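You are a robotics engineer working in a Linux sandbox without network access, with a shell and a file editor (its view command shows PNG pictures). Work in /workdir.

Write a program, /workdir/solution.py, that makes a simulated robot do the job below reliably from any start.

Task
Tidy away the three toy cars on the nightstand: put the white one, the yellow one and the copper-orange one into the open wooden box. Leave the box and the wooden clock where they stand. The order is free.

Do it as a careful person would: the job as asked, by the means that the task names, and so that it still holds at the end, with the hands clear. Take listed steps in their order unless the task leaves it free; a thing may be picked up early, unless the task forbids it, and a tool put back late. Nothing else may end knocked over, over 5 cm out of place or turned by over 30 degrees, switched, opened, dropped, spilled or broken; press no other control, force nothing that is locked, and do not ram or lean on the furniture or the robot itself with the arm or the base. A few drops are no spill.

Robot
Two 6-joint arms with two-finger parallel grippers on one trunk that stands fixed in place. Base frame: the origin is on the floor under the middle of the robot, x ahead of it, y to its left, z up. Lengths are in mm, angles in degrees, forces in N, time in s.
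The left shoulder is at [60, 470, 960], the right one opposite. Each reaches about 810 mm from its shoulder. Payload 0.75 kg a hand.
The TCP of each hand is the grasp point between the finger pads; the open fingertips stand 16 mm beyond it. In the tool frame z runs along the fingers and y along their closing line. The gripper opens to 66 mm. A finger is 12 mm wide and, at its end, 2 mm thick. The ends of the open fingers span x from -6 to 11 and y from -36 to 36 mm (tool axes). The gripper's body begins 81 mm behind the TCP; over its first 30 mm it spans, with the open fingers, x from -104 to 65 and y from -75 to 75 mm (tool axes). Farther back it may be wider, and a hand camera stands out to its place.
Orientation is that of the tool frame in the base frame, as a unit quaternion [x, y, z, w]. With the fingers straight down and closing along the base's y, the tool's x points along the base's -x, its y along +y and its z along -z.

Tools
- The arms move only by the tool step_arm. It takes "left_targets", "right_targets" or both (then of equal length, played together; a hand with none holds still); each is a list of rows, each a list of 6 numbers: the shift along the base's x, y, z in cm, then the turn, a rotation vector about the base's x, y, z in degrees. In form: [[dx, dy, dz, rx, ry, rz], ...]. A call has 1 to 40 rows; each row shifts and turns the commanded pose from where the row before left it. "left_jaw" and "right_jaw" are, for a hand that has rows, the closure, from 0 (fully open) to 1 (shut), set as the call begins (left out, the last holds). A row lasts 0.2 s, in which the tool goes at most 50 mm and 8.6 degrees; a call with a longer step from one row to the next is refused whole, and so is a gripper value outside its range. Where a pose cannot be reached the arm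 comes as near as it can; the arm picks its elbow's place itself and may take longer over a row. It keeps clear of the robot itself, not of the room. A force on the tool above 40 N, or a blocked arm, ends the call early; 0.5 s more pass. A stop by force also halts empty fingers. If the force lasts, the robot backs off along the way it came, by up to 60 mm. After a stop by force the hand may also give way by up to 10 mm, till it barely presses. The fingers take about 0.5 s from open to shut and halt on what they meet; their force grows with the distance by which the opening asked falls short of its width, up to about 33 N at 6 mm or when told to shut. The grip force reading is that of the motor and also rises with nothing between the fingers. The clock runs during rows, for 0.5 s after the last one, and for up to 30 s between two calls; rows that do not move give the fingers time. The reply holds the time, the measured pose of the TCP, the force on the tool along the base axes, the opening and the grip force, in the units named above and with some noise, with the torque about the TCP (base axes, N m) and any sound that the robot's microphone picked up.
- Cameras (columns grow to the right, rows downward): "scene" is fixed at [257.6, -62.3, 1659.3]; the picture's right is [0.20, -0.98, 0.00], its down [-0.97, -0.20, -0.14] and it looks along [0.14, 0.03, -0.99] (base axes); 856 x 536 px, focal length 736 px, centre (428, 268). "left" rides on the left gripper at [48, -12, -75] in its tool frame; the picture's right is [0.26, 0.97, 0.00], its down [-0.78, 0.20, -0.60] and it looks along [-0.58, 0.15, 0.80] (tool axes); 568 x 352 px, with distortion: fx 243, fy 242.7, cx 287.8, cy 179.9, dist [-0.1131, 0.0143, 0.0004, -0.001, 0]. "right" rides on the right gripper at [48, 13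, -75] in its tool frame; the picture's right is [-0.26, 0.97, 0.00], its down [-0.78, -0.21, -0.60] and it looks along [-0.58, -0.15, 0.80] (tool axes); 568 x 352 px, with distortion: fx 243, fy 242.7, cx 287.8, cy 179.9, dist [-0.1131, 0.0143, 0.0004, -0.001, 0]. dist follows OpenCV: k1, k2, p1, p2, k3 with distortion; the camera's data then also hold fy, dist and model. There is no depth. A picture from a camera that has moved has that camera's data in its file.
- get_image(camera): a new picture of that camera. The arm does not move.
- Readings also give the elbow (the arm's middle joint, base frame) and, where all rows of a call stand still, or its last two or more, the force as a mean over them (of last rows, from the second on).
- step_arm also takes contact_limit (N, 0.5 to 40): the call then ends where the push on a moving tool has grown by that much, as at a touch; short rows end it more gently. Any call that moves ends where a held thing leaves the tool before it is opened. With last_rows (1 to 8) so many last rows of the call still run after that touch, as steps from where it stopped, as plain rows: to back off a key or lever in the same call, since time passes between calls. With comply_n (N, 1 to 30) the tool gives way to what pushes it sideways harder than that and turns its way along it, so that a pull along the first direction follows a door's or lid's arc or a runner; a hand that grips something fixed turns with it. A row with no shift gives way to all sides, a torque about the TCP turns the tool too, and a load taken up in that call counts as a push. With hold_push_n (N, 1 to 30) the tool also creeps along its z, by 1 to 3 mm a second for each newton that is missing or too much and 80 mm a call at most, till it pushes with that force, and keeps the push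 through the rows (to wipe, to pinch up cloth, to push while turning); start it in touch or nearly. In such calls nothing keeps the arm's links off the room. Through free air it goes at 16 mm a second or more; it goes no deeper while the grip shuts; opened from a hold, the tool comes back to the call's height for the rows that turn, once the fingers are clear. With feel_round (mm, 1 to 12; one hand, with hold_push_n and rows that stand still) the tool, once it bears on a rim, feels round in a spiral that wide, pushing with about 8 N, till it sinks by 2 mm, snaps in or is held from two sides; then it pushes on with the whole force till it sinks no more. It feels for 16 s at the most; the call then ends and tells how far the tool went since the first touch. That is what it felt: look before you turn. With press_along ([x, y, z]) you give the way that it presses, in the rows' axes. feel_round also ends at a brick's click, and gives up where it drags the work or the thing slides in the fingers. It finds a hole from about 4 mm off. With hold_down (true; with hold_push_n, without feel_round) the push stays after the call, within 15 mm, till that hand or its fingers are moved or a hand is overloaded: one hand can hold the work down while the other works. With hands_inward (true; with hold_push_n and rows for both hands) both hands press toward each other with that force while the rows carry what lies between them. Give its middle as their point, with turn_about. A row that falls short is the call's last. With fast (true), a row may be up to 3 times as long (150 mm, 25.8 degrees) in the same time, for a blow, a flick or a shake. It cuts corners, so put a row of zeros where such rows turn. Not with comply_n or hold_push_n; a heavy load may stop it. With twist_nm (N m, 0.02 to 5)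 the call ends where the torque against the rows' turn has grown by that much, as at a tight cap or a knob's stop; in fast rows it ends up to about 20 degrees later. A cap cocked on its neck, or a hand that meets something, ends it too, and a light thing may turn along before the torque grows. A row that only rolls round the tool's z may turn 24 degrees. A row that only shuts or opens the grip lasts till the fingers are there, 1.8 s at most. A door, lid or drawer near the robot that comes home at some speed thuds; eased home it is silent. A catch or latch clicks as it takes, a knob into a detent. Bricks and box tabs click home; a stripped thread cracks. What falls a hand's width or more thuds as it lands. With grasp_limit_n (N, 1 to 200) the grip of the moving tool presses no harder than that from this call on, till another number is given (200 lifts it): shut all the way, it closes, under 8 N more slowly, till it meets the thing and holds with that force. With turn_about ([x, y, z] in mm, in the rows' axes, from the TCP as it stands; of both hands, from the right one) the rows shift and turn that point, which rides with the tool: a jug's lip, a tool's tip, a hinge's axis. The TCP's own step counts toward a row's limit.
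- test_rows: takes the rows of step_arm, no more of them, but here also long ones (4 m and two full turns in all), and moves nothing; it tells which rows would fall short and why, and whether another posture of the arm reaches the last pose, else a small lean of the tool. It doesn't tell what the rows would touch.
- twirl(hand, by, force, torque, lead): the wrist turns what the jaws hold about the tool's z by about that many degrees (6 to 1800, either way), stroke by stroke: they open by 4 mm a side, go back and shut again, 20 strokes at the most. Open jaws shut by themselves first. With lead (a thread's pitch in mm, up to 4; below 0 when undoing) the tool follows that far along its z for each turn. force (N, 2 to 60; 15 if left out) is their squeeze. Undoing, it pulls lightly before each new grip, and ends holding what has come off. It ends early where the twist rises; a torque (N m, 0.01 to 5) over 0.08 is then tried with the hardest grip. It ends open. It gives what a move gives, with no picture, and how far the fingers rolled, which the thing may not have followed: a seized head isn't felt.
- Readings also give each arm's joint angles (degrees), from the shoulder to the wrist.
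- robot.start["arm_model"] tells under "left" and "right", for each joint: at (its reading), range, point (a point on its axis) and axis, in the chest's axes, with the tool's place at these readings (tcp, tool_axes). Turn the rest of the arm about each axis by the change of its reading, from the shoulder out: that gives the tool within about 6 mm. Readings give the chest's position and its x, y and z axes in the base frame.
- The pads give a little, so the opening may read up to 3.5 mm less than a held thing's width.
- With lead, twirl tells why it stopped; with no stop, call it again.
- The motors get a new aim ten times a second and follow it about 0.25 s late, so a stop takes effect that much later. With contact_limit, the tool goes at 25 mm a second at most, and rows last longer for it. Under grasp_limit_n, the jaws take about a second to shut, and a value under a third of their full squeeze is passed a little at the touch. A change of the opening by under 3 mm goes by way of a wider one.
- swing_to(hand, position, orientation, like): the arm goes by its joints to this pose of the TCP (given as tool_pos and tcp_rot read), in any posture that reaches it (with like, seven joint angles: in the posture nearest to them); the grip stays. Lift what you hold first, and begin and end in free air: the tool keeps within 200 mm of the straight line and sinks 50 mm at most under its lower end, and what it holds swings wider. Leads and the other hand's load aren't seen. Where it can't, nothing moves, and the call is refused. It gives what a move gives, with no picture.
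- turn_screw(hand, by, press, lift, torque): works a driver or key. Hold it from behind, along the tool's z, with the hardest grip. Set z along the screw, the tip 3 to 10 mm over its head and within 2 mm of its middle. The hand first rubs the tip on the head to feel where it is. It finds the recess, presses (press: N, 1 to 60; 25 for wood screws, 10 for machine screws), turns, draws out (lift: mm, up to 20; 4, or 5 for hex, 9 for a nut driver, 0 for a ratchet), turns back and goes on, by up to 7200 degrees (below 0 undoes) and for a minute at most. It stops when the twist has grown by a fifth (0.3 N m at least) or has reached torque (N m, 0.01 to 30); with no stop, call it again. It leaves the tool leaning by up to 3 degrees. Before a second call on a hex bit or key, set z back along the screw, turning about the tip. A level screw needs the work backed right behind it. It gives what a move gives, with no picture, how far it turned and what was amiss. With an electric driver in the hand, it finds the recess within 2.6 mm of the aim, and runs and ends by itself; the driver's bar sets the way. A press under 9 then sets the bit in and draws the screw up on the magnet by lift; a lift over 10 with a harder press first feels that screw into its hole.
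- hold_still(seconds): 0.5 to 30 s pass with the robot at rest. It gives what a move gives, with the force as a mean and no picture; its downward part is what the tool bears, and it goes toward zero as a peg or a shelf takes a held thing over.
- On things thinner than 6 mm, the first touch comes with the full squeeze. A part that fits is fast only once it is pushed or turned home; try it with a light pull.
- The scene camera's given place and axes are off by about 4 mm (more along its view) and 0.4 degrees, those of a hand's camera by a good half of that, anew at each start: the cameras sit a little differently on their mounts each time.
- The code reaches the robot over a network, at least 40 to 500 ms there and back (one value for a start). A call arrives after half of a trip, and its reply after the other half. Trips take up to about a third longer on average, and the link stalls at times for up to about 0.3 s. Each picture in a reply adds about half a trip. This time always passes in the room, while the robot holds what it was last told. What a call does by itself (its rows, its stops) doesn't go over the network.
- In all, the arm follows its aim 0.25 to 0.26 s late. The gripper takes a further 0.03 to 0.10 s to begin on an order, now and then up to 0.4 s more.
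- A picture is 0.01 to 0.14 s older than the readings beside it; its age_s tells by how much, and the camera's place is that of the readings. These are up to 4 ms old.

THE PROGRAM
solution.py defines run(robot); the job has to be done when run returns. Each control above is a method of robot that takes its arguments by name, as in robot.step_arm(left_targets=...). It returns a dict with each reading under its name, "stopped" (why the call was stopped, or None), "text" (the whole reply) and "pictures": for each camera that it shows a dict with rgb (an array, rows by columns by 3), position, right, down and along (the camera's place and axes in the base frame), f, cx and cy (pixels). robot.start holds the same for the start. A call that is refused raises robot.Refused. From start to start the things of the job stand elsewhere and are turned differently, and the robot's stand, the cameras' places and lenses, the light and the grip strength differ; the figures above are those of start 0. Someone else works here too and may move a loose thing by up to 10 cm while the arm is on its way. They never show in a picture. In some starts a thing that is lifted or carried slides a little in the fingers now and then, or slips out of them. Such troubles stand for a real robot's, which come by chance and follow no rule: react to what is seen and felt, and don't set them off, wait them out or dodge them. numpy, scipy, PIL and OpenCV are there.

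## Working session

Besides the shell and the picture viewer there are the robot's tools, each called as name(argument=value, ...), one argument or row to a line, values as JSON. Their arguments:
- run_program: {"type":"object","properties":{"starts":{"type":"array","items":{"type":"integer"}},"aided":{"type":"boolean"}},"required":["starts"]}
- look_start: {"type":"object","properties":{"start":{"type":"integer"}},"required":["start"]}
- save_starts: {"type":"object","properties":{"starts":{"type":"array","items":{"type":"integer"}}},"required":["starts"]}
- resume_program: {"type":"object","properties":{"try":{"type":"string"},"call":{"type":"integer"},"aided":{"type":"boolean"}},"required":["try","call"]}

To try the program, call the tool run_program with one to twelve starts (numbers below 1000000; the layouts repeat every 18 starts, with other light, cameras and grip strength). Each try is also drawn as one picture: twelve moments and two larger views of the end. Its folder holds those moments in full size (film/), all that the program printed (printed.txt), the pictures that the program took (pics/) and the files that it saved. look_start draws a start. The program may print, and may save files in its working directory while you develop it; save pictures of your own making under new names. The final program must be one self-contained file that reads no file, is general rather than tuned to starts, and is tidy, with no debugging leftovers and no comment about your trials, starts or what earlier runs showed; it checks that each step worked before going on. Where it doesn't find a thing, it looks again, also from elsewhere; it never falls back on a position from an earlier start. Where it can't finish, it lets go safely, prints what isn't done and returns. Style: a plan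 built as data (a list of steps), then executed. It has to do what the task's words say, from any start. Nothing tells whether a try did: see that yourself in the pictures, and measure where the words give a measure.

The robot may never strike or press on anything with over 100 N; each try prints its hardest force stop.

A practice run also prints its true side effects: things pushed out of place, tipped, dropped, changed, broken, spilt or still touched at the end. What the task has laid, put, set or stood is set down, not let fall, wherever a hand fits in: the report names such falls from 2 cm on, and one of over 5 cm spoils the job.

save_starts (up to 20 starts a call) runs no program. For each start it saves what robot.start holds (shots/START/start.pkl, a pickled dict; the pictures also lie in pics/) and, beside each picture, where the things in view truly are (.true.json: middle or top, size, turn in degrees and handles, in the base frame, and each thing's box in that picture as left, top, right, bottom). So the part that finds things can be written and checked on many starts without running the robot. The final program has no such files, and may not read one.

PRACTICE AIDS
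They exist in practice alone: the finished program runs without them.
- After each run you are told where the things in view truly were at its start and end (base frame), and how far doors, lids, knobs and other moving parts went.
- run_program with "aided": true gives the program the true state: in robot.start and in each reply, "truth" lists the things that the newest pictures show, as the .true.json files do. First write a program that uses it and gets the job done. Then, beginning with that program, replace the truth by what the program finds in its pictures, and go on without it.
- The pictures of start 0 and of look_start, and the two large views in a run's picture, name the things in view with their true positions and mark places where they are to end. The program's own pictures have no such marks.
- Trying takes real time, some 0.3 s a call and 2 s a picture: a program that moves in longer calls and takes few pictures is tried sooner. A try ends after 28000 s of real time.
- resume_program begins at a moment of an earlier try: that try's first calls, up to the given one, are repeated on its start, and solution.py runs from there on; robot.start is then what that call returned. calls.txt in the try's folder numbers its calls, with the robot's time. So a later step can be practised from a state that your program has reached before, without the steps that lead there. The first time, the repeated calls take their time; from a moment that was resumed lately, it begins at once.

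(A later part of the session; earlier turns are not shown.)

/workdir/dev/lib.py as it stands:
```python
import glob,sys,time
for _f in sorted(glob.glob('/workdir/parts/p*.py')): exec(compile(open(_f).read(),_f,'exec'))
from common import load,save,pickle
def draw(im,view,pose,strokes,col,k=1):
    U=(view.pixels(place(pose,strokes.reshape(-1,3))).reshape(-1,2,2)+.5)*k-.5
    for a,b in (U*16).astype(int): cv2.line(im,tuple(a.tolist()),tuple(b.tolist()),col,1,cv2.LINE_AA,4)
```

```bash
cd /workdir/dev; cat tr.sh; wc -l ../runs/015_start61/trace.txt; ./tr.sh 015_start61 170 | head -190
```

```text
#!/bin/bash
grep -v "   off\|   gap\|\] [a-z_]*$\| clock \| route . ok.*peak 0\.[0-2]\|cal drift" /workdir/runs/$1/trace.txt | sed 's/ *[0-9]*r\]/]/' | cut -c1-${2:-150}
756 ../runs/015_start61/trace.txt
[  1    0s]  room (477,-132,0|15) err(7,-2|-75) stand (468,-183,691|0) 0.32
[  1    0s]  route l ok L4 B999 K262 C999 o117 J-8 peak 504.30 to [290. 386. 964.]
[  4   16s]  route r ok L10 B999 K98 C999 o75 J15 peak 0.61 to [ 290. -554.  964.]
[  7   23s]  room (479,-132,0|16)  stand (467,-185,691|-0) 0.35
[  8   23s]  box (521,-134,691|165) err(7,-6|1) 0.29
[  8   23s]  cars r0 w (359,-90,701|108) err(5,-6|-0) 0.75; y (528,-314,701|-158) err(7,-7|3) 0.64; c (522,55,701|-63) err(4,-2|-2) 0.49;
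[  8   23s] MOVE white right cost 0.63 skew 0 roll 0 tilt -20->-21 grip (358,-88,708|-72) rest (487,-174,709|-92) BOX
[ 14   55s]  cars r0 w (358,-86,701|109) err(4,-2|1) 0.66;
[ 14   55s]  sighted (359,-90,702|108) err(5,-6|0) in tool [-3.   1.  67.6]
[ 16   58s]  cars r0 w (358,-89,701|109) err(4,-5|1) 0.61;
[ 16   58s]  sighted (359,-90,699|108) err(5,-6|0) in tool [-0.2  1.4 34.2]
[ 16   58s] grip gripz 706.6 restz 718.9 tilt -20->-21 cost 0.61
[ 26   70s]    touch True z 708.0 1.8/6 4.2/8 2.1/6 0.4/11 0.1/-6 -0.1/-7 -0.2/-6 -0.4/-6
[ 27   71s]    shut 0.0 -> 26.4 [ 0.3 -0.2  0.1]
[ 29   78s] STOPPED stopped in row 10 (right hand): the held thing left the tool; the commanded pose is now the measured one
[ 30   79s] PRINT Trouble: the white car slipped out of the fingers
[ 34   88s]  box (521,-134,691|165) err(7,-6|1) 0.29
[ 34   88s]  cars r0 w (349,-181,701|139) err(6,-6|1) 0.77; y (529,-314,701|-158) err(8,-7|3) 0.64; c (522,54,701|-63) err(4,-3|-2) 0.50;
[ 34   88s] MOVE white right cost 0.68 skew -5 roll 0 tilt -25->-34 grip (347,-179,708|-46) rest (515,-195,709|158) BOX
[ 39  113s]  cars r0 w (318,-212,701|-53) err(-27,33|-9) 0.38;
[ 39  113s]  cars r90 w (335,-220,701|131) err(-10,25|-5) 0.37;
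[ 39  113s]  cars r180 w (351,-247,701|139) err(6,-2|3) 0.54;
[ 39  113s]  cars r270 w (337,-229,701|168) err(-8,16|32) 0.35;
[ 39  113s] PRINT Trouble: the white car is not where it should be
[ 45  131s]  box (521,-134,691|165) err(7,-6|1) 0.29
[ 45  131s]  cars r0 w (351,-253,701|136) err(6,-8|0) 0.78; y (529,-314,701|-158) err(8,-7|3) 0.64; c (522,55,701|-63) err(4,-2|-2) 0.50;
[ 45  131s] MOVE white right cost 0.62 skew -0 roll 0 tilt 15->18 grip (349,-251,708|136) rest (486,-176,709|88) BOX
[ 49  152s]  cars r0 w (350,-249,701|136) err(5,-4|-0) 0.85;
[ 49  152s]  sighted (350,-250,703|136) err(5,-5|-0) in tool [ 3.1  2.6 66.7]
[ 51  157s]  cars r0 w (351,-251,701|136) err(6,-6|-0) 0.87;
[ 51  157s]  sighted (350,-251,703|135) err(5,-6|-1) in tool [ 0.   0.5 33.4]
[ 51  157s] grip gripz 710.1 restz 717.7 tilt 15->18 cost 0.60
[ 60  167s]    touch True z 712.5 3.1/8 2.8/8 1.8/13 0.2/22 -0.2/-5 -0.2/-6 -0.2/-8
[ 61  169s]    shut 0.0 -> 26.3 [0.2 0.2 0.3]
[ 62  172s] STOPPED stopped in row 5 (right hand): the held thing left the tool; the commanded pose is now the measured one
[ 63  173s] PRINT Trouble: the white car slipped out of the fingers
[ 68  183s]  box (521,-133,691|165) err(7,-5|1) 0.30
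[ 68  183s]  cars r0 w (349,-255,701|133) err(6,-8|0) 0.78; y (529,-314,701|-158) err(8,-7|3) 0.64; c (522,55,701|-63) err(4,-2|-2) 0.49;
[ 68  183s] MOVE white right cost 0.60 skew 0 roll 0 tilt -30->-35 grip (352,-257,708|133) rest (529,-150,709|171) BOX
[ 72  203s]  cars r0 w (345,-252,701|133) err(2,-5|-0) 0.86;
[ 72  203s]  sighted (349,-255,702|133) err(6,-8|-0) in tool [ 6.1 -0.4 69.2]
[ 74  207s]  cars r0 w (349,-255,701|132) err(6,-8|-1) 0.82;
[ 74  207s]  sighted (349,-255,703|133) err(6,-8|-0) in tool [ 1.2 -0.7 32. ]
[ 74  207s] grip gripz 709.5 restz 716.9 tilt -30->-35 cost 0.56
[ 85  220s]    touch True z 709.4 2.4/9 2.9/8 3.4/8 1.5/12 0.3/21 -0.2/-5 0.0/-7 -0.2/-9 -0.2/-11
[ 86  221s]    shut 0.0 -> 26.5 [-0.2 -0.2  0.4]
[ 88  228s] STOPPED stopped in row 13 (right hand): the held thing left the tool; the commanded pose is now the measured one
[ 89  230s] PRINT Trouble: the white car slipped out of the fingers
[ 92  238s]  box (521,-133,691|165) err(7,-5|1) 0.29
[ 92  238s]  cars r0 w (331,-359,701|178) err(6,-8|0) 0.76; y (529,-314,701|-158) err(8,-7|3) 0.64; c (522,55,701|-63) err(4,-2|-2) 0.50;
[ 92  238s] MOVE white right cost 0.67 skew 0 roll 0 tilt -25->-25 grip (335,-359,708|178) rest (531,-177,709|-105) BOX
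[ 96  261s]  cars r0 w (331,-358,701|178) err(6,-7|-0) 0.86;
[ 96  261s]  sighted (331,-358,702|178) err(6,-7|0) in tool [ 1.   1.8 66.7]
[ 98  265s]  cars r0 w (332,-358,701|178) err(7,-7|0) 0.84;
[ 98  265s]  sighted (331,-358,702|178) err(6,-7|0) in tool [ 1.4 -0.7 31.9]
[ 98  265s] grip gripz 709.0 restz 718.5 tilt -25->-25 cost 0.66
[107  276s]    touch True z 709.8 3.2/7 2.8/8 3.5/9 0.4/17 -0.3/-5 0.0/-6 -0.5/-8
[108  278s]    shut 0.0 -> 26.7 [0.  0.1 0.2]
[112  288s]   load 0.57 moved [-3.2 -0.8 -1. ] yaw 0 pitch -7 err(5,-8|1)
[112  288s]  sighted box {'loose': True} (520,-136,694|165) err(6,-8|1) rim 0.19 n 126 moved [-1. -3.  3.] tilt [-1.2  1. ]
[112  288s]  sighted box {'loose': False} (520,-134,691|165) err(6,-6|1) rim 0.15 n 123 moved [-1. -1.  0.] tilt [0. 0.]
[114  299s]   load 0.72 moved [-0.   0.   0.5] yaw -0 pitch -0 err(7,-7|-0)
[114  299s]  sighted box {'loose': True} (520,-135,693|165) err(6,-7|1) rim 0.14 n 112 moved [ 0. -1.  2.] tilt [1.2 1.7]
[114  299s]  sighted box {'loose': False} (520,-135,691|164) err(6,-7|0) rim 0.11 n 111 moved [ 0. -0.  0.] tilt [0. 0.]
[115  311s] set_down gripz 709.0 restz 717.6 tilt -25->-21 cost 0.66
[129  330s]    touch True z 721.8 2.1/6 3.0/6 2.9/7 1.6/9 0.3/11 0.0/-4 -0.1/-8 -0.2/-7 -0.1/-8 -0.1/-8 -0.1/-9
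[133  339s]  cars r0 w (511,-181,709|73) err(6,-6|0) 0.83;
[133  339s]  sighted (511,-181,712|73) err(6,-6|-0) in tool [-43.8 -14.7  79.2]
[133  339s]   PLACED wanted [-1. 50.] error [-3.1 -2.5] yaw 5
[136  348s]  box (521,-134,691|165) err(7,-6|1) 0.29
[136  348s]  cars r0 w (512,-181,709|73) err(7,-6|0) 0.73; y (529,-314,701|-158) err(8,-7|3) 0.64; c (522,55,701|-63) err(4,-2|-2) 0.50;
[136  348s] MOVE copper left cost 1.31 skew 0 roll 0 tilt -20->-20 grip (521,57,708|-63) rest (348,-42,701|80) relay
[140  367s]  cars r0 c (524,53,701|-61) err(6,-4|0) 0.75;
[140  367s]  sighted (522,55,702|-62) err(4,-2|-1) in tool [ 3.  -0.6 66.3]
[142  372s]  cars r0 c (523,56,701|-62) err(5,-1|-1) 0.77;
[142  372s]  sighted (522,56,701|-62) err(4,-1|-1) in tool [-2.9 -0.  32. ]
[142  372s] grip gripz 708.2 restz 708.1 tilt -20->-20 cost 1.31
[157  389s]    touch True z 709.3 3.6/6 3.1/7 1.8/6 1.8/10 0.1/13 -0.4/-6 0.2/-8 -0.1/-7 -0.2/-7 0.1/-8 0.2/-8 -1.1/-11
[158  391s]    shut 0.0 -> 26.4 [ 0.2 -0.3  1. ]
[160  396s] STOPPED stopped in row 8 (left hand): the held thing left the tool; the commanded pose is now the measured one
[161  397s] PRINT Trouble: the copper car slipped out of the fingers
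[164  404s]  box (521,-134,691|165) err(7,-6|1) 0.28
[164  404s]  cars r0 w (512,-181,709|73) err(7,-6|0) 0.73; y (529,-314,701|-158) err(8,-7|3) 0.64; c (541,13,701|0) err(5,-0|2) 0.42;
[164  404s]  cars r90 c (566,4,701|44) err(30,-9|46) 0.26;
[164  404s]  cars r180 c (541,10,701|-1) err(5,-3|1) 0.64;
[164  404s]  cars r270 c (565,5,701|-132) err(29,-8|50) 0.27;
[164  404s] MOVE yellow right cost 1.26 skew 10 roll 5 tilt 35->40 grip (525,-317,710|-152) rest (552,-112,709|61) BOX
[169  430s]  cars r0 y (529,-313,701|-162) err(8,-6|-1) 0.86;
[169  430s]  sighted (528,-314,702|-162) err(7,-7|-1) in tool [ 1.5  0.7 68. ]
[171  436s]  cars r0 y (529,-313,701|-162) err(8,-6|-1) 0.86;
[171  436s]  sighted (529,-313,701|-162) err(8,-6|-1) in tool [ 0.6  0.5 36. ]
[171  436s] grip gripz 709.8 restz 715.5 tilt 35->40 cost 0.99
[181  449s]    touch True z 714.7 3.5/9 3.3/10 0.4/14 -0.1/19 -0.1/-2 -0.2/-4 0.0/-6 -0.9/-8
[182  451s]    shut 0.0 -> 26.5 [0.  0.  0.2]
[186  461s]   load 0.44 moved [ 5.1 -1.8 -5.5] yaw 2 pitch -1 err(6,-5|1)
[186  461s]  sighted box {'loose': True} (518,-136,692|164) err(4,-8|0) rim 0.25 n 95 moved [-2. -2.  1.] tilt [ 1.2 -0.4]
[186  461s]  sighted box {'loose': False} (520,-133,691|165) err(6,-5|1) rim 0.23 n 95 moved [-1.  1.  0.] tilt [0. 0.]
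[187  470s] set_down gripz 709.8 restz 718.0 tilt 35->35 cost 0.84
[202  489s]    touch True z 724.1 0.5/4 3.0/5 3.0/6 0.0/11 0.1/12 0.0/-6 -0.1/-8 0.0/-7 0.0/-9 -0.1/-7 -0.2/-7 -0.3/-11
[204  492s]  route r ok L15 B12 K45 C40 o60 J7 peak 0.36 to [508. -78. 802.]
[210  509s]  box (521,-134,691|165) err(7,-6|1) 0.28
[210  509s]  cars r0 w (512,-182,709|74) err(7,-7|1) 0.73; y (511,-70,709|-101) err(7,-1|-6) 0.36; c (541,13,701|0) err(5,-0|2) 0.42;
[210  509s]  cars r90 y (508,-89,709|40) err(4,-20|-45) 0.31; c (566,5,701|43) err(30,-8|45) 0.28;
[210  509s]  cars r180 y (509,-75,709|-102) err(5,-6|-7) 0.42; c (541,10,701|-1) err(5,-3|1) 0.64;
[210  509s]  cars r270 y (509,-88,709|-139) err(5,-19|-44) 0.26; c (565,5,701|-133) err(29,-8|49) 0.22;
[216  538s]  cars r0 y (511,-75,709|-97) err(7,-6|-2) 0.70;
[220  553s] MOVE copper left cost 4.43 skew -30 roll -15 tilt 35->30 grip (538,14,713|159) rest (348,-67,701|-100) relay
[224  566s]  cars r0 c (546,4,701|-5) err(10,-9|-3) 0.45;
[224  566s]  cars r90 c (531,4,701|13) err(-5,-9|15) 0.36;
[224  566s]  cars r180 c (545,6,701|-2) err(9,-7|-0) 0.75;
[224  566s]  cars r270 c (531,4,701|-167) err(-5,-9|15) 0.37;
[224  566s]  sighted (544,8,699|-2) err(8,-5|0) in tool [-0.6  0.4 73.9]
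[224  566s]  route l ok L135 B10 K282 C13 o71 J-0 peak 0.32 to [532.  23. 730.]
[226  575s]  cars r0 c (540,9,701|-7) err(4,-4|-5) 0.47;
[226  575s]  sighted (541,10,701|-6) err(5,-3|-4) in tool [ 6.2 -0.2 31.8]
[226  575s] grip gripz 713.3 restz 707.9 tilt 35->30 cost 1.07
[238  590s]    touch True z 713.5 4.3/8 3.0/10 3.0/9 1.1/8 0.4/14 0.0/-7 -0.3/-8 0.0/-6 0.0/-9 -0.2/-7
[239  592s]    shut 0.0 -> 33.8 [ 0.  -0.4  0.4]
[240  592s]   load 0.30 moved [ -5.5   0.  -10.2] yaw -0 pitch -3 err(5,2|-52)
[240  592s]   load 0.30 moved [-9.2  0.9 -4.7] yaw 1 pitch -9 err(1,4|-25)
[240  592s]   load 0.35 moved [ 1.2 -0.6 -7.7] yaw 4 pitch -14 err(9,-3|3)
[241  596s] PRINT Trouble: the left hand got a poor grip on the copper car
[242  597s]  route l ok L131 B4 K274 C2 o57 J0 peak 1.10 to [515.  42. 761.]
[246  608s]  box (521,-134,691|165) err(7,-5|1) 0.28
[246  608s]  cars r0 w (512,-182,709|73) err(7,-7|0) 0.73; y (511,-70,709|-102) err(7,-1|-7) 0.35; c (540,14,701|-1) err(5,2|8) 0.42;
[246  608s]  cars r90 c (566,5,701|44) err(31,-7|53) 0.26;
[246  608s]  cars r180 c (540,10,701|176) err(5,-2|5) 0.63;
[246  608s]  cars r270 c (566,4,701|-136) err(31,-8|53) 0.23;
[246  608s] MOVE copper left cost 4.20 skew -25 roll -15 tilt 25->20 grip (538,13,714|158) rest (348,-42,701|-100) relay
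[250  631s]  cars r0 c (539,3,701|-10) err(4,-9|-1) 0.49;
[250  631s]  sighted (539,5,701|-10) err(4,-7|-1) in tool [ 1.2 -4.6 74.7]
[250  631s] PRINT Trouble: the left hand has no good grip on the copper car
[255  645s]  box (521,-134,691|165) err(7,-5|1) 0.28
[255  645s]  cars r0 w (512,-182,709|73) err(7,-7|0) 0.73; y (510,-69,709|-101) err(6,-0|-6) 0.36; c (541,14,701|-1) err(6,2|8) 0.42;
[255  645s]  cars r90 c (566,4,701|44) err(31,-8|53) 0.26;
[255  645s]  cars r180 c (540,10,701|176) err(5,-2|5) 0.63;
[255  645s]  cars r270 c (566,4,701|-136) err(31,-8|53) 0.22;
[255  645s] MOVE copper left cost 4.32 skew -20 roll 15 tilt -30->-30 grip (537,13,714|-16) rest (423,33,701|-160) relay
[260  669s]  cars r0 c (540,12,701|-9) err(5,0|0) 0.47;
[260  669s]  sighted (540,10,698|-8) err(5,-2|1) in tool [-5.4 -3.2 75.2]
[260  669s]  route l ok L136 B9 K282 C14 o89 J3 peak 0.40 to [528.  23. 731.]
[262  676s]  cars r0 c (540,12,701|-8) err(5,-0|1) 0.50;
[262  676s]  sighted (540,9,695|-8) err(5,-3|1) in tool [-6.7 -2.2 38.9]
[262  676s] grip gripz 708.2 restz 707.9 tilt -30->-30 cost 1.03
[270  687s]    touch True z 709.5 3.8/7 3.9/8 2.0/8 1.8/10 0.0/13 -0.8/-4
[271  689s]    shut 0.0 -> 27.6 [1.1 0.5 0.6]
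[274  696s]   load 0.40 moved [-5.1  1.  -6.7] yaw 2 pitch 2 err(0,-4|-2)
[274  696s] set_down gripz 708.2 restz 707.9 tilt -30->-30 cost 1.03
[287  710s]    touch True z 709.4 2.7/7 3.5/6 2.1/6 1.6/8 0.5/11 -0.3/-5 0.3/-8 -0.2/-10 0.0/-8 -0.2/-9 -0.9/-10
[291  716s]  cars r0 c (417,37,701|20) err(-4,-3|1) 0.58;
[291  716s]  sighted (417,37,695|19) err(-4,-3|0) in tool [-4.9 -6.6 69.3]
[294  726s]  box (521,-139,691|165) err(7,-5|0) 0.29
[294  726s]  cars r0 w (513,-187,709|74) err(7,-6|-0) 0.73; y (512,-80,709|-96) err(7,-6|-1) 0.37; c (425,36,701|20) err(4,-4|1) 0.51;
[294  726s] MOVE copper right cost 0.88 skew 0 roll 0 tilt -30->-33 grip (422,35,708|20) rest (559,-89,709|-123) BOX
[300  749s]  cars r0 c (427,34,701|19) err(6,-6|-0) 0.59;
[300  749s]  sighted (426,35,702|20) err(5,-5|1) in tool [ 1.5  4.  67.3]
[302  755s]  cars r0 c (425,34,701|-161) err(4,-6|-0) 0.60;
[302  755s]  sighted (426,35,700|-161) err(5,-5|-0) in tool [-1.7 -0.8 34.3]
[302  755s] grip gripz 706.6 restz 715.9 tilt -30->-33 cost 0.86
[313  769s]    touch True z 709.5 3.4/8 3.0/8 1.8/12 0.1/12 -0.1/-4 -0.2/-6 0.1/-5 -0.3/-7 -0.2/-7
[314  771s]    shut 0.0 -> 26.2 [-0.1  0.3  0.4]
[321  791s]   load 0.18 moved [-0.3 -0.2 -5.7] yaw 2 pitch -1 err(5,-6|-0)
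[321  791s] PRINT Trouble: the box is not where it should be
[328  813s]   load 0.36 moved [ 1.4 -0.2 -3.5] yaw 1 pitch 14 err(4,-5|0)
[328  813s] set_down gripz 706.6 restz 706.6 tilt -30->-30 cost 0.00
[337  825s]    touch True z 718.1 1.5/8 0.0/12 -0.1/-7 -0.1/-7 -0.1/-7 0.0/-6 -0.3/-6
[337  825s] PRINT Trouble: the copper car did not come to stand where it should
[340  830s]   load 0.37 moved [ 1.  -0.1 -3.9] yaw 1 pitch 10 err(3,-5|-0)
[340  830s] set_down gripz 706.6 restz 706.6 tilt -30->-30 cost 0.00
[346  837s]    touch True z 717.9 0.0/9 0.2/12 -0.4/-5 -0.1/-4
[346  837s] PRINT Trouble: the copper car did not come to stand where it should
[372  865s]    touch True z 719.1 4.5/6 2.2/5 3.9/7 3.9/6 -0.3/6 3.5/6 3.6/6 2.7/6 4.3/6 2.7/7 2.9/7 3.1/8 3.6/8 0.3/10 0.1/12 -0.1/-6 -0.1/-8 0.0/-7 0.1/-8 -0.2/-9 0.0/-
[379  881s]  box (521,-140,691|165) err(7,-6|0) 0.29
[379  881s]  cars r0 w (513,-187,709|74) err(7,-6|-0) 0.72; y (512,-80,709|-96) err(7,-6|-1) 0.36; c (400,23,701|21) err(4,-4|1) 0.50;
[379  881s] MOVE copper right cost 1.20 skew 0 roll 0 tilt 30->31 grip (396,22,708|-159) rest (550,-117,709|74) BOX
[384  903s]  cars r0 c (402,22,701|20) err(6,-5|-0) 0.51;
[384  903s]  sighted (401,23,702|20) err(5,-4|-0) in tool [-1.5 -2.6 66.8]
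[386  909s]  cars r0 c (403,23,701|19) err(7,-4|-1) 0.50;
[386  909s]  sighted (403,23,702|20) err(7,-4|-0) in tool [ 0.6 -1.1 33.5]
[386  909s] grip gripz 708.4 restz 716.4 tilt 30->31 cost 1.16
[403  928s]    touch True z 715.4 3.3/9 2.3/8 2.6/9 -0.1/10 -0.1/-7 0.0/-8 0.0/-8 -0.1/-10 0.1/-11 -0.1/-11 -0.2/-11 -0.1/-10 0.0/-8 -3.6/-11
[404  930s]    shut 0.0 -> 26.2 [0.8 1.3 2. ]
[405  932s]  route r ok L9 B21 K63 C55 o63 J4 peak 0.54 to [ 548. -121.  801.]
[409  944s]   load 0.13 moved [-3.5  0.1 -6.7] yaw 0 pitch -7 err(5,-6|1)
[409  944s]  sighted box {'loose': True} (520,-141,691|166) err(6,-7|1) rim 0.24 n 87 moved [-1. -1.  0.] tilt [1.7 0.7]
[409  944s]  sighted box {'loose': False} (520,-139,691|165) err(6,-5|0) rim 0.26 n 84 moved [-1.  0.  0.] tilt [0. 0.]
[409  944s]  route r ok L10 B24 K47 C24 o77 J8 peak 0.51 to [ 550. -123.  800.]
[410  954s] set_down gripz 708.4 restz 715.5 tilt 30->39 cost 0.93
[410  954s]  route r ok L18 B9 K50 C6 o67 J9 peak 0.32 to [ 550. -123.  734.]
[420  967s]    touch True z 733.7 0.3/11 0.1/-3 0.0/-8 0.0/-7 -0.3/-10 -0.1/-11 -0.1/-11 -0.3/-12
```

View /workdir/runs/015_start61/film.png

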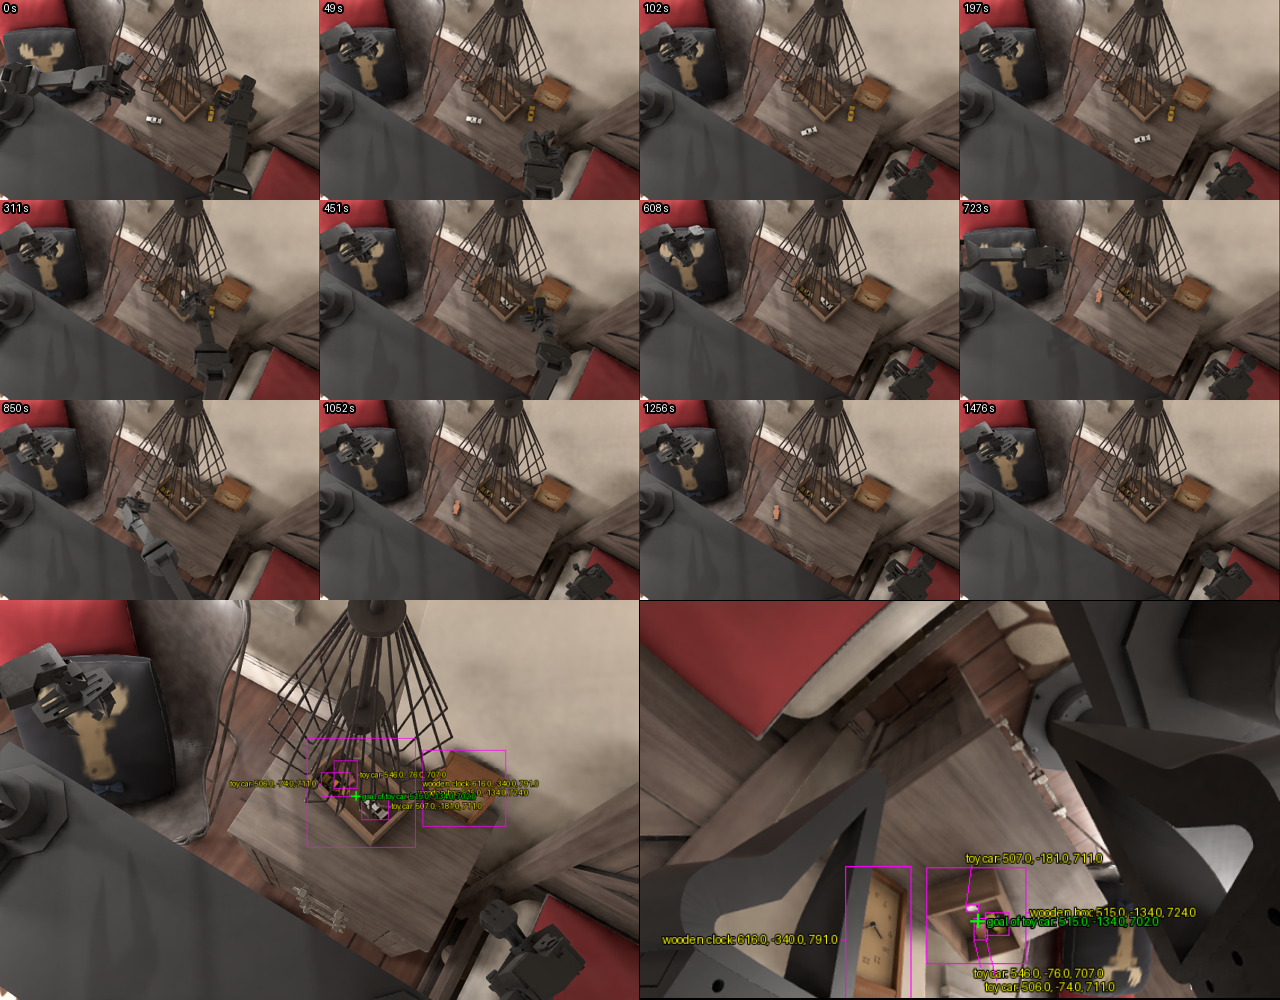

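```bash
cd /workdir/dev; ./tr.sh 015_start61 170 | tail -n +191 | grep -v "sighted box\| box (\|cars r0 c\|cars r0 w" | cut -c1-130; cat pics.py; ls ../runs/015_start61/pics | grep png | tr '\n' ' '
```

```text
[420  967s] PRINT Trouble: the copper car did not come to stand where it should
[420  967s]  route r ok L18 B9 K50 C7 o67 J9 peak 0.31 to [ 550. -123.  800.]
[425  983s]   load 0.38 moved [ -4.5   0.2 -10.6] yaw 0 pitch -12 err(3,-5|-0)
[425  983s] set_down gripz 708.4 restz 708.4 tilt 30->30 cost 0.00
[438  997s]    touch True z 725.1 0.5/11 -0.3/-6 0.0/-6 0.1/-8 0.2/-7 -0.1/-7 -0.1/-9 -0.2/-10 0.3/-9 -0.2/-9 -1.0/-12
[438  997s] PRINT Trouble: the copper car did not come to stand where it should
[441 1001s]   load 0.37 moved [ -5.    0.2 -10.3] yaw 0 pitch -11 err(3,-5|-0)
[441 1001s] set_down gripz 708.4 restz 708.4 tilt 30->30 cost 0.00
[454 1016s]    touch True z 724.5 0.3/12 0.0/-6 0.0/-8 -0.1/-8 0.3/-10 0.0/-8 0.0/-11 0.0/-9 -0.4/-11 -1.1/-12
[454 1016s] PRINT Trouble: the copper car did not come to stand where it should
[477 1038s]    touch True z 724.0 5.4/6 2.8/6 3.3/6 2.5/7 3.3/7 3.0/8 2.2/6 3.8/7 3.1/8 3.0/8 2.7/7 1.8/8 0.0/10 0.1/-4 0.0/-7 0.0
[483 1052s] MOVE copper right cost 1.07 skew 10 roll 0 tilt -25->-35 grip (366,14,708|31) rest (557,-85,709|-123) BOX
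[491 1083s]  sighted (368,15,698|-160) err(4,-4|-1) in tool [-0.7 -0.4 70. ]
[494 1091s]  sighted (368,15,699|-160) err(4,-4|-1) in tool [-0.3 -0.8 29.8]
[494 1091s] grip gripz 706.3 restz 716.6 tilt -25->-35 cost 0.89
[505 1105s]    touch True z 709.0 3.2/7 3.5/7 3.6/8 0.3/11 0.1/15 -0.2/-3 -0.3/-6 0.0/-6 -0.2/-7
[506 1107s]    shut 0.0 -> 26.6 [0.3 0.3 0.5]
[513 1127s]   load 0.12 moved [ 4.1  0.  -3. ] yaw 1 pitch -3 err(4,-6|1)
[513 1127s]  route r ok L4 B17 K43 C42 o61 J2 peak 0.76 to [ 558. -102.  802.]
[514 1135s] set_down gripz 706.3 restz 717.2 tilt -25->-37 cost 1.07
[514 1135s]  route r ok L4 B5 K47 C8 o69 J3 peak 0.76 to [ 558. -102.  737.]
[527 1155s]    touch True z 738.7 -0.6/13 0.9/-5 -0.3/-5 0.1/-7 0.4/-6 -1.1/-8 -0.1/-8 -0.2/-11 0.0/-10 -0.3/-11
[527 1155s] PRINT Trouble: the copper car did not come to stand where it should
[527 1155s]  route r ok L4 B6 K46 C8 o69 J3 peak 0.76 to [ 558. -101.  802.]
[529 1164s]  route r ok L5 B20 K53 C55 o18 J3 peak 0.65 to [343.   0. 761.]
[536 1185s]   load 0.41 moved [ 5.8 -0.5 -4.1] yaw -1 pitch 13 err(1,-5|-1)
[536 1185s] set_down gripz 706.3 restz 706.3 tilt -25->-25 cost 0.00
[544 1195s]    touch True z 718.4 0.1/10 -0.1/-6 -0.1/-6 0.0/-6 -0.3/-8 -0.2/-8
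[544 1195s] PRINT Trouble: the copper car did not come to stand where it should
[547 1202s]   load 0.39 moved [ 6.5 -0.5 -5. ] yaw -0 pitch 20 err(1,-6|-1)
[547 1202s] set_down gripz 706.3 restz 706.3 tilt -25->-25 cost 0.00
[556 1212s]    touch True z 719.2 0.5/12 0.0/-4 0.0/-4 -0.1/-7 -0.1/-7 -0.1/-8 -0.3/-10
[556 1212s] PRINT Trouble: the copper car did not come to stand where it should
[578 1235s]    touch True z 718.8 4.9/5 2.8/7 1.3/6 1.5/6 3.2/6 4.6/6 1.8/7 3.7/6 3.8/6 2.0/7 3.4/8 3.5/7 3.1/7 1.3/9 0.3/11 0.1/-
[586 1256s] MOVE copper right cost 0.94 skew 0 roll 0 tilt 25->31 grip (343,0,708|-149) rest (554,-85,709|54) BOX
[591 1276s]  sighted (348,3,702|29) err(6,-3|-1) in tool [-3.6 -0.2 68.2]
[593 1282s]  sighted (347,2,702|29) err(5,-4|-1) in tool [ 1.2 -1.1 32.4]
[593 1282s] grip gripz 708.8 restz 718.8 tilt 25->31 cost 0.87
[602 1294s]    touch True z 711.0 3.4/7 2.8/8 1.6/10 0.3/14 -0.3/-5 -0.2/-4 -0.1/-6
[603 1296s]    shut 0.0 -> 26.4 [-0.1  0.1  0.2]
[608 1309s]   load 0.13 moved [-1.8  0.4 -4.9] yaw 0 pitch -4 err(5,-5|-1)
[609 1318s] set_down gripz 708.8 restz 718.2 tilt 25->29 cost 0.93
[609 1318s]  route r ok L13 B5 K42 C4 o52 J7 peak 0.59 to [550. -87. 734.]
[621 1336s]    touch True z 724.9 2.4/5 2.6/7 3.2/9 0.3/10 -0.3/12 -0.3/-7 0.0/-6 0.0/-5 -0.2/-5
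[623 1339s]  route r ok L5 B11 K47 C13 o53 J9 peak 0.70 to [550. -87. 802.]
[629 1357s]  cars r90 c (546,-76,709|81) err(0,-0|19) 0.25;
[629 1357s]  cars r180 c (553,-81,709|65) err(7,-5|3) 0.39;
[629 1357s]  cars r270 c (566,-89,709|42) err(20,-13|-20) 0.26;
[634 1380s]  cars r90 c (633,-291,701|113) err(126,-110|40) 0.43;
[634 1380s]  cars r180 c (537,-79,709|66) err(-9,-3|4) 0.46;
[634 1380s]  cars r270 c (621,-266,701|-91) err(114,-85|16) 0.31;
[642 1411s]  cars r90 c (551,-75,709|-69) err(5,1|49) 0.18;
[642 1411s]  cars r180 c (559,-78,709|-113) err(13,-2|5) 0.44;
[642 1411s]  cars r270 c (555,-74,709|-60) err(9,2|58) 0.23;
[648 1434s]  cars r90 c (266,-48,701|-173) err(-240,26|-78) 0.36;
[648 1434s]  cars r180 c (265,-49,701|-170) err(-241,25|-75) 0.30;
[648 1434s]  cars r270 c (262,-48,701|12) err(-244,26|-73) 0.38;
[655 1463s]  cars r90 c (271,-35,701|-134) err(-235,39|-39) 0.33;
[655 1463s]  cars r180 c (557,-79,709|-115) err(11,-3|3) 0.56;
[655 1463s]  cars r270 c (561,-70,709|62) err(15,6|-0) 0.22;
[657 1475s] MOVE None
[657 1475s] PRINT All three cars are in the box.
# pics.py RUN [indices]: sheet of the pictures taken
from lib import *
def runlog(r):
    r,_,s=str(r).partition(':')
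    return pickle.load(open(glob.glob(f'/workdir/runs/{int(r):03d}_start{s or "*"}/log.pkl')[0],'rb'))
if __name__=='__main__':
    log=runlog(sys.argv[1]); want=[int(a) for a in sys.argv[2:]]; ims=[]; last=None
    for i,(n,kw,r) in enumerate(log):
        if n!='get_image': continue
        K=[(t['centre'][:2],t['yaw']) for t in r.get('truth',[]) if 'clock' in t['name']]
        if not want:
            print(i,kw['camera'],kw.get('step'),K if K!=last else '',end='; '); last=K or last
        if i in want:
            im=r['pictures'][kw['camera']]['rgb']
            if kw['camera']=='scene':
                v=View(r['pictures']['scene']); u=v.pixels(kw['world']['stand'][:3,3]).astype(int); x=int(np.clip(u[0]-284,0,856-568)); y=int(np.clip(u[1]-176,0,536-352)); im=im[y:y+352,x:x+568]
            im=im.copy(); cv2.putText(im,f"{i} {kw['camera']} {kw.get('step')}",(5,15),0,.5,(0,255,0)); ims.append(im)
    if ims:
        while len(ims)%3: ims.append(ims[0]*0)
        save('z.png',np.vstack([np.hstack(ims[i:i+3]) for i in range(0,len(ims),3)]))
000_left.png 000_right.png 000_scene.png 001_scene.png 010_scene.png 011_scene.png 020_right.png 022_right.png 045_scene.png 052_right.png 060_scene.png 065_right.png 068_right.png 087_scene.png 092_right.png 094_right.png 115_scene.png 120_right.png 122_right.png 138_right.png 140_right.png 161_right.png 165_scene.png 170_left.png 172_left.png 195_scene.png 201_right.png 203_right.png 219_right.png 245_scene.png 252_right.png 260_left.png 263_left.png 277_left.png 284_scene.png 288_left.png 294_scene.png 299_left.png 301_left.png 314_left.png 331_left.png 335_scene.png 341_right.png 343_right.png 363_right.png 371_right.png 383_right.png 423_scene.png 428_right.png 430_right.png 454_right.png 471_right.png 487_right.png 530_scene.png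 538_right.png 541_right.png 561_right.png 585_right.png 596_right.png 636_scene.png 641_right.png 643_right.png 658_right.png 680_scene.png 685_left.png 693_left.png 700_right.png 707_right.png 
```

```bash
cd /workdir/dev; export OMP_NUM_THREADS=1 OPENBLAS_NUM_THREADS=1; python pics.py 15:61 224 240 274 302 321 328 409 425 536 608 629 655
```

```text
(no output)
```

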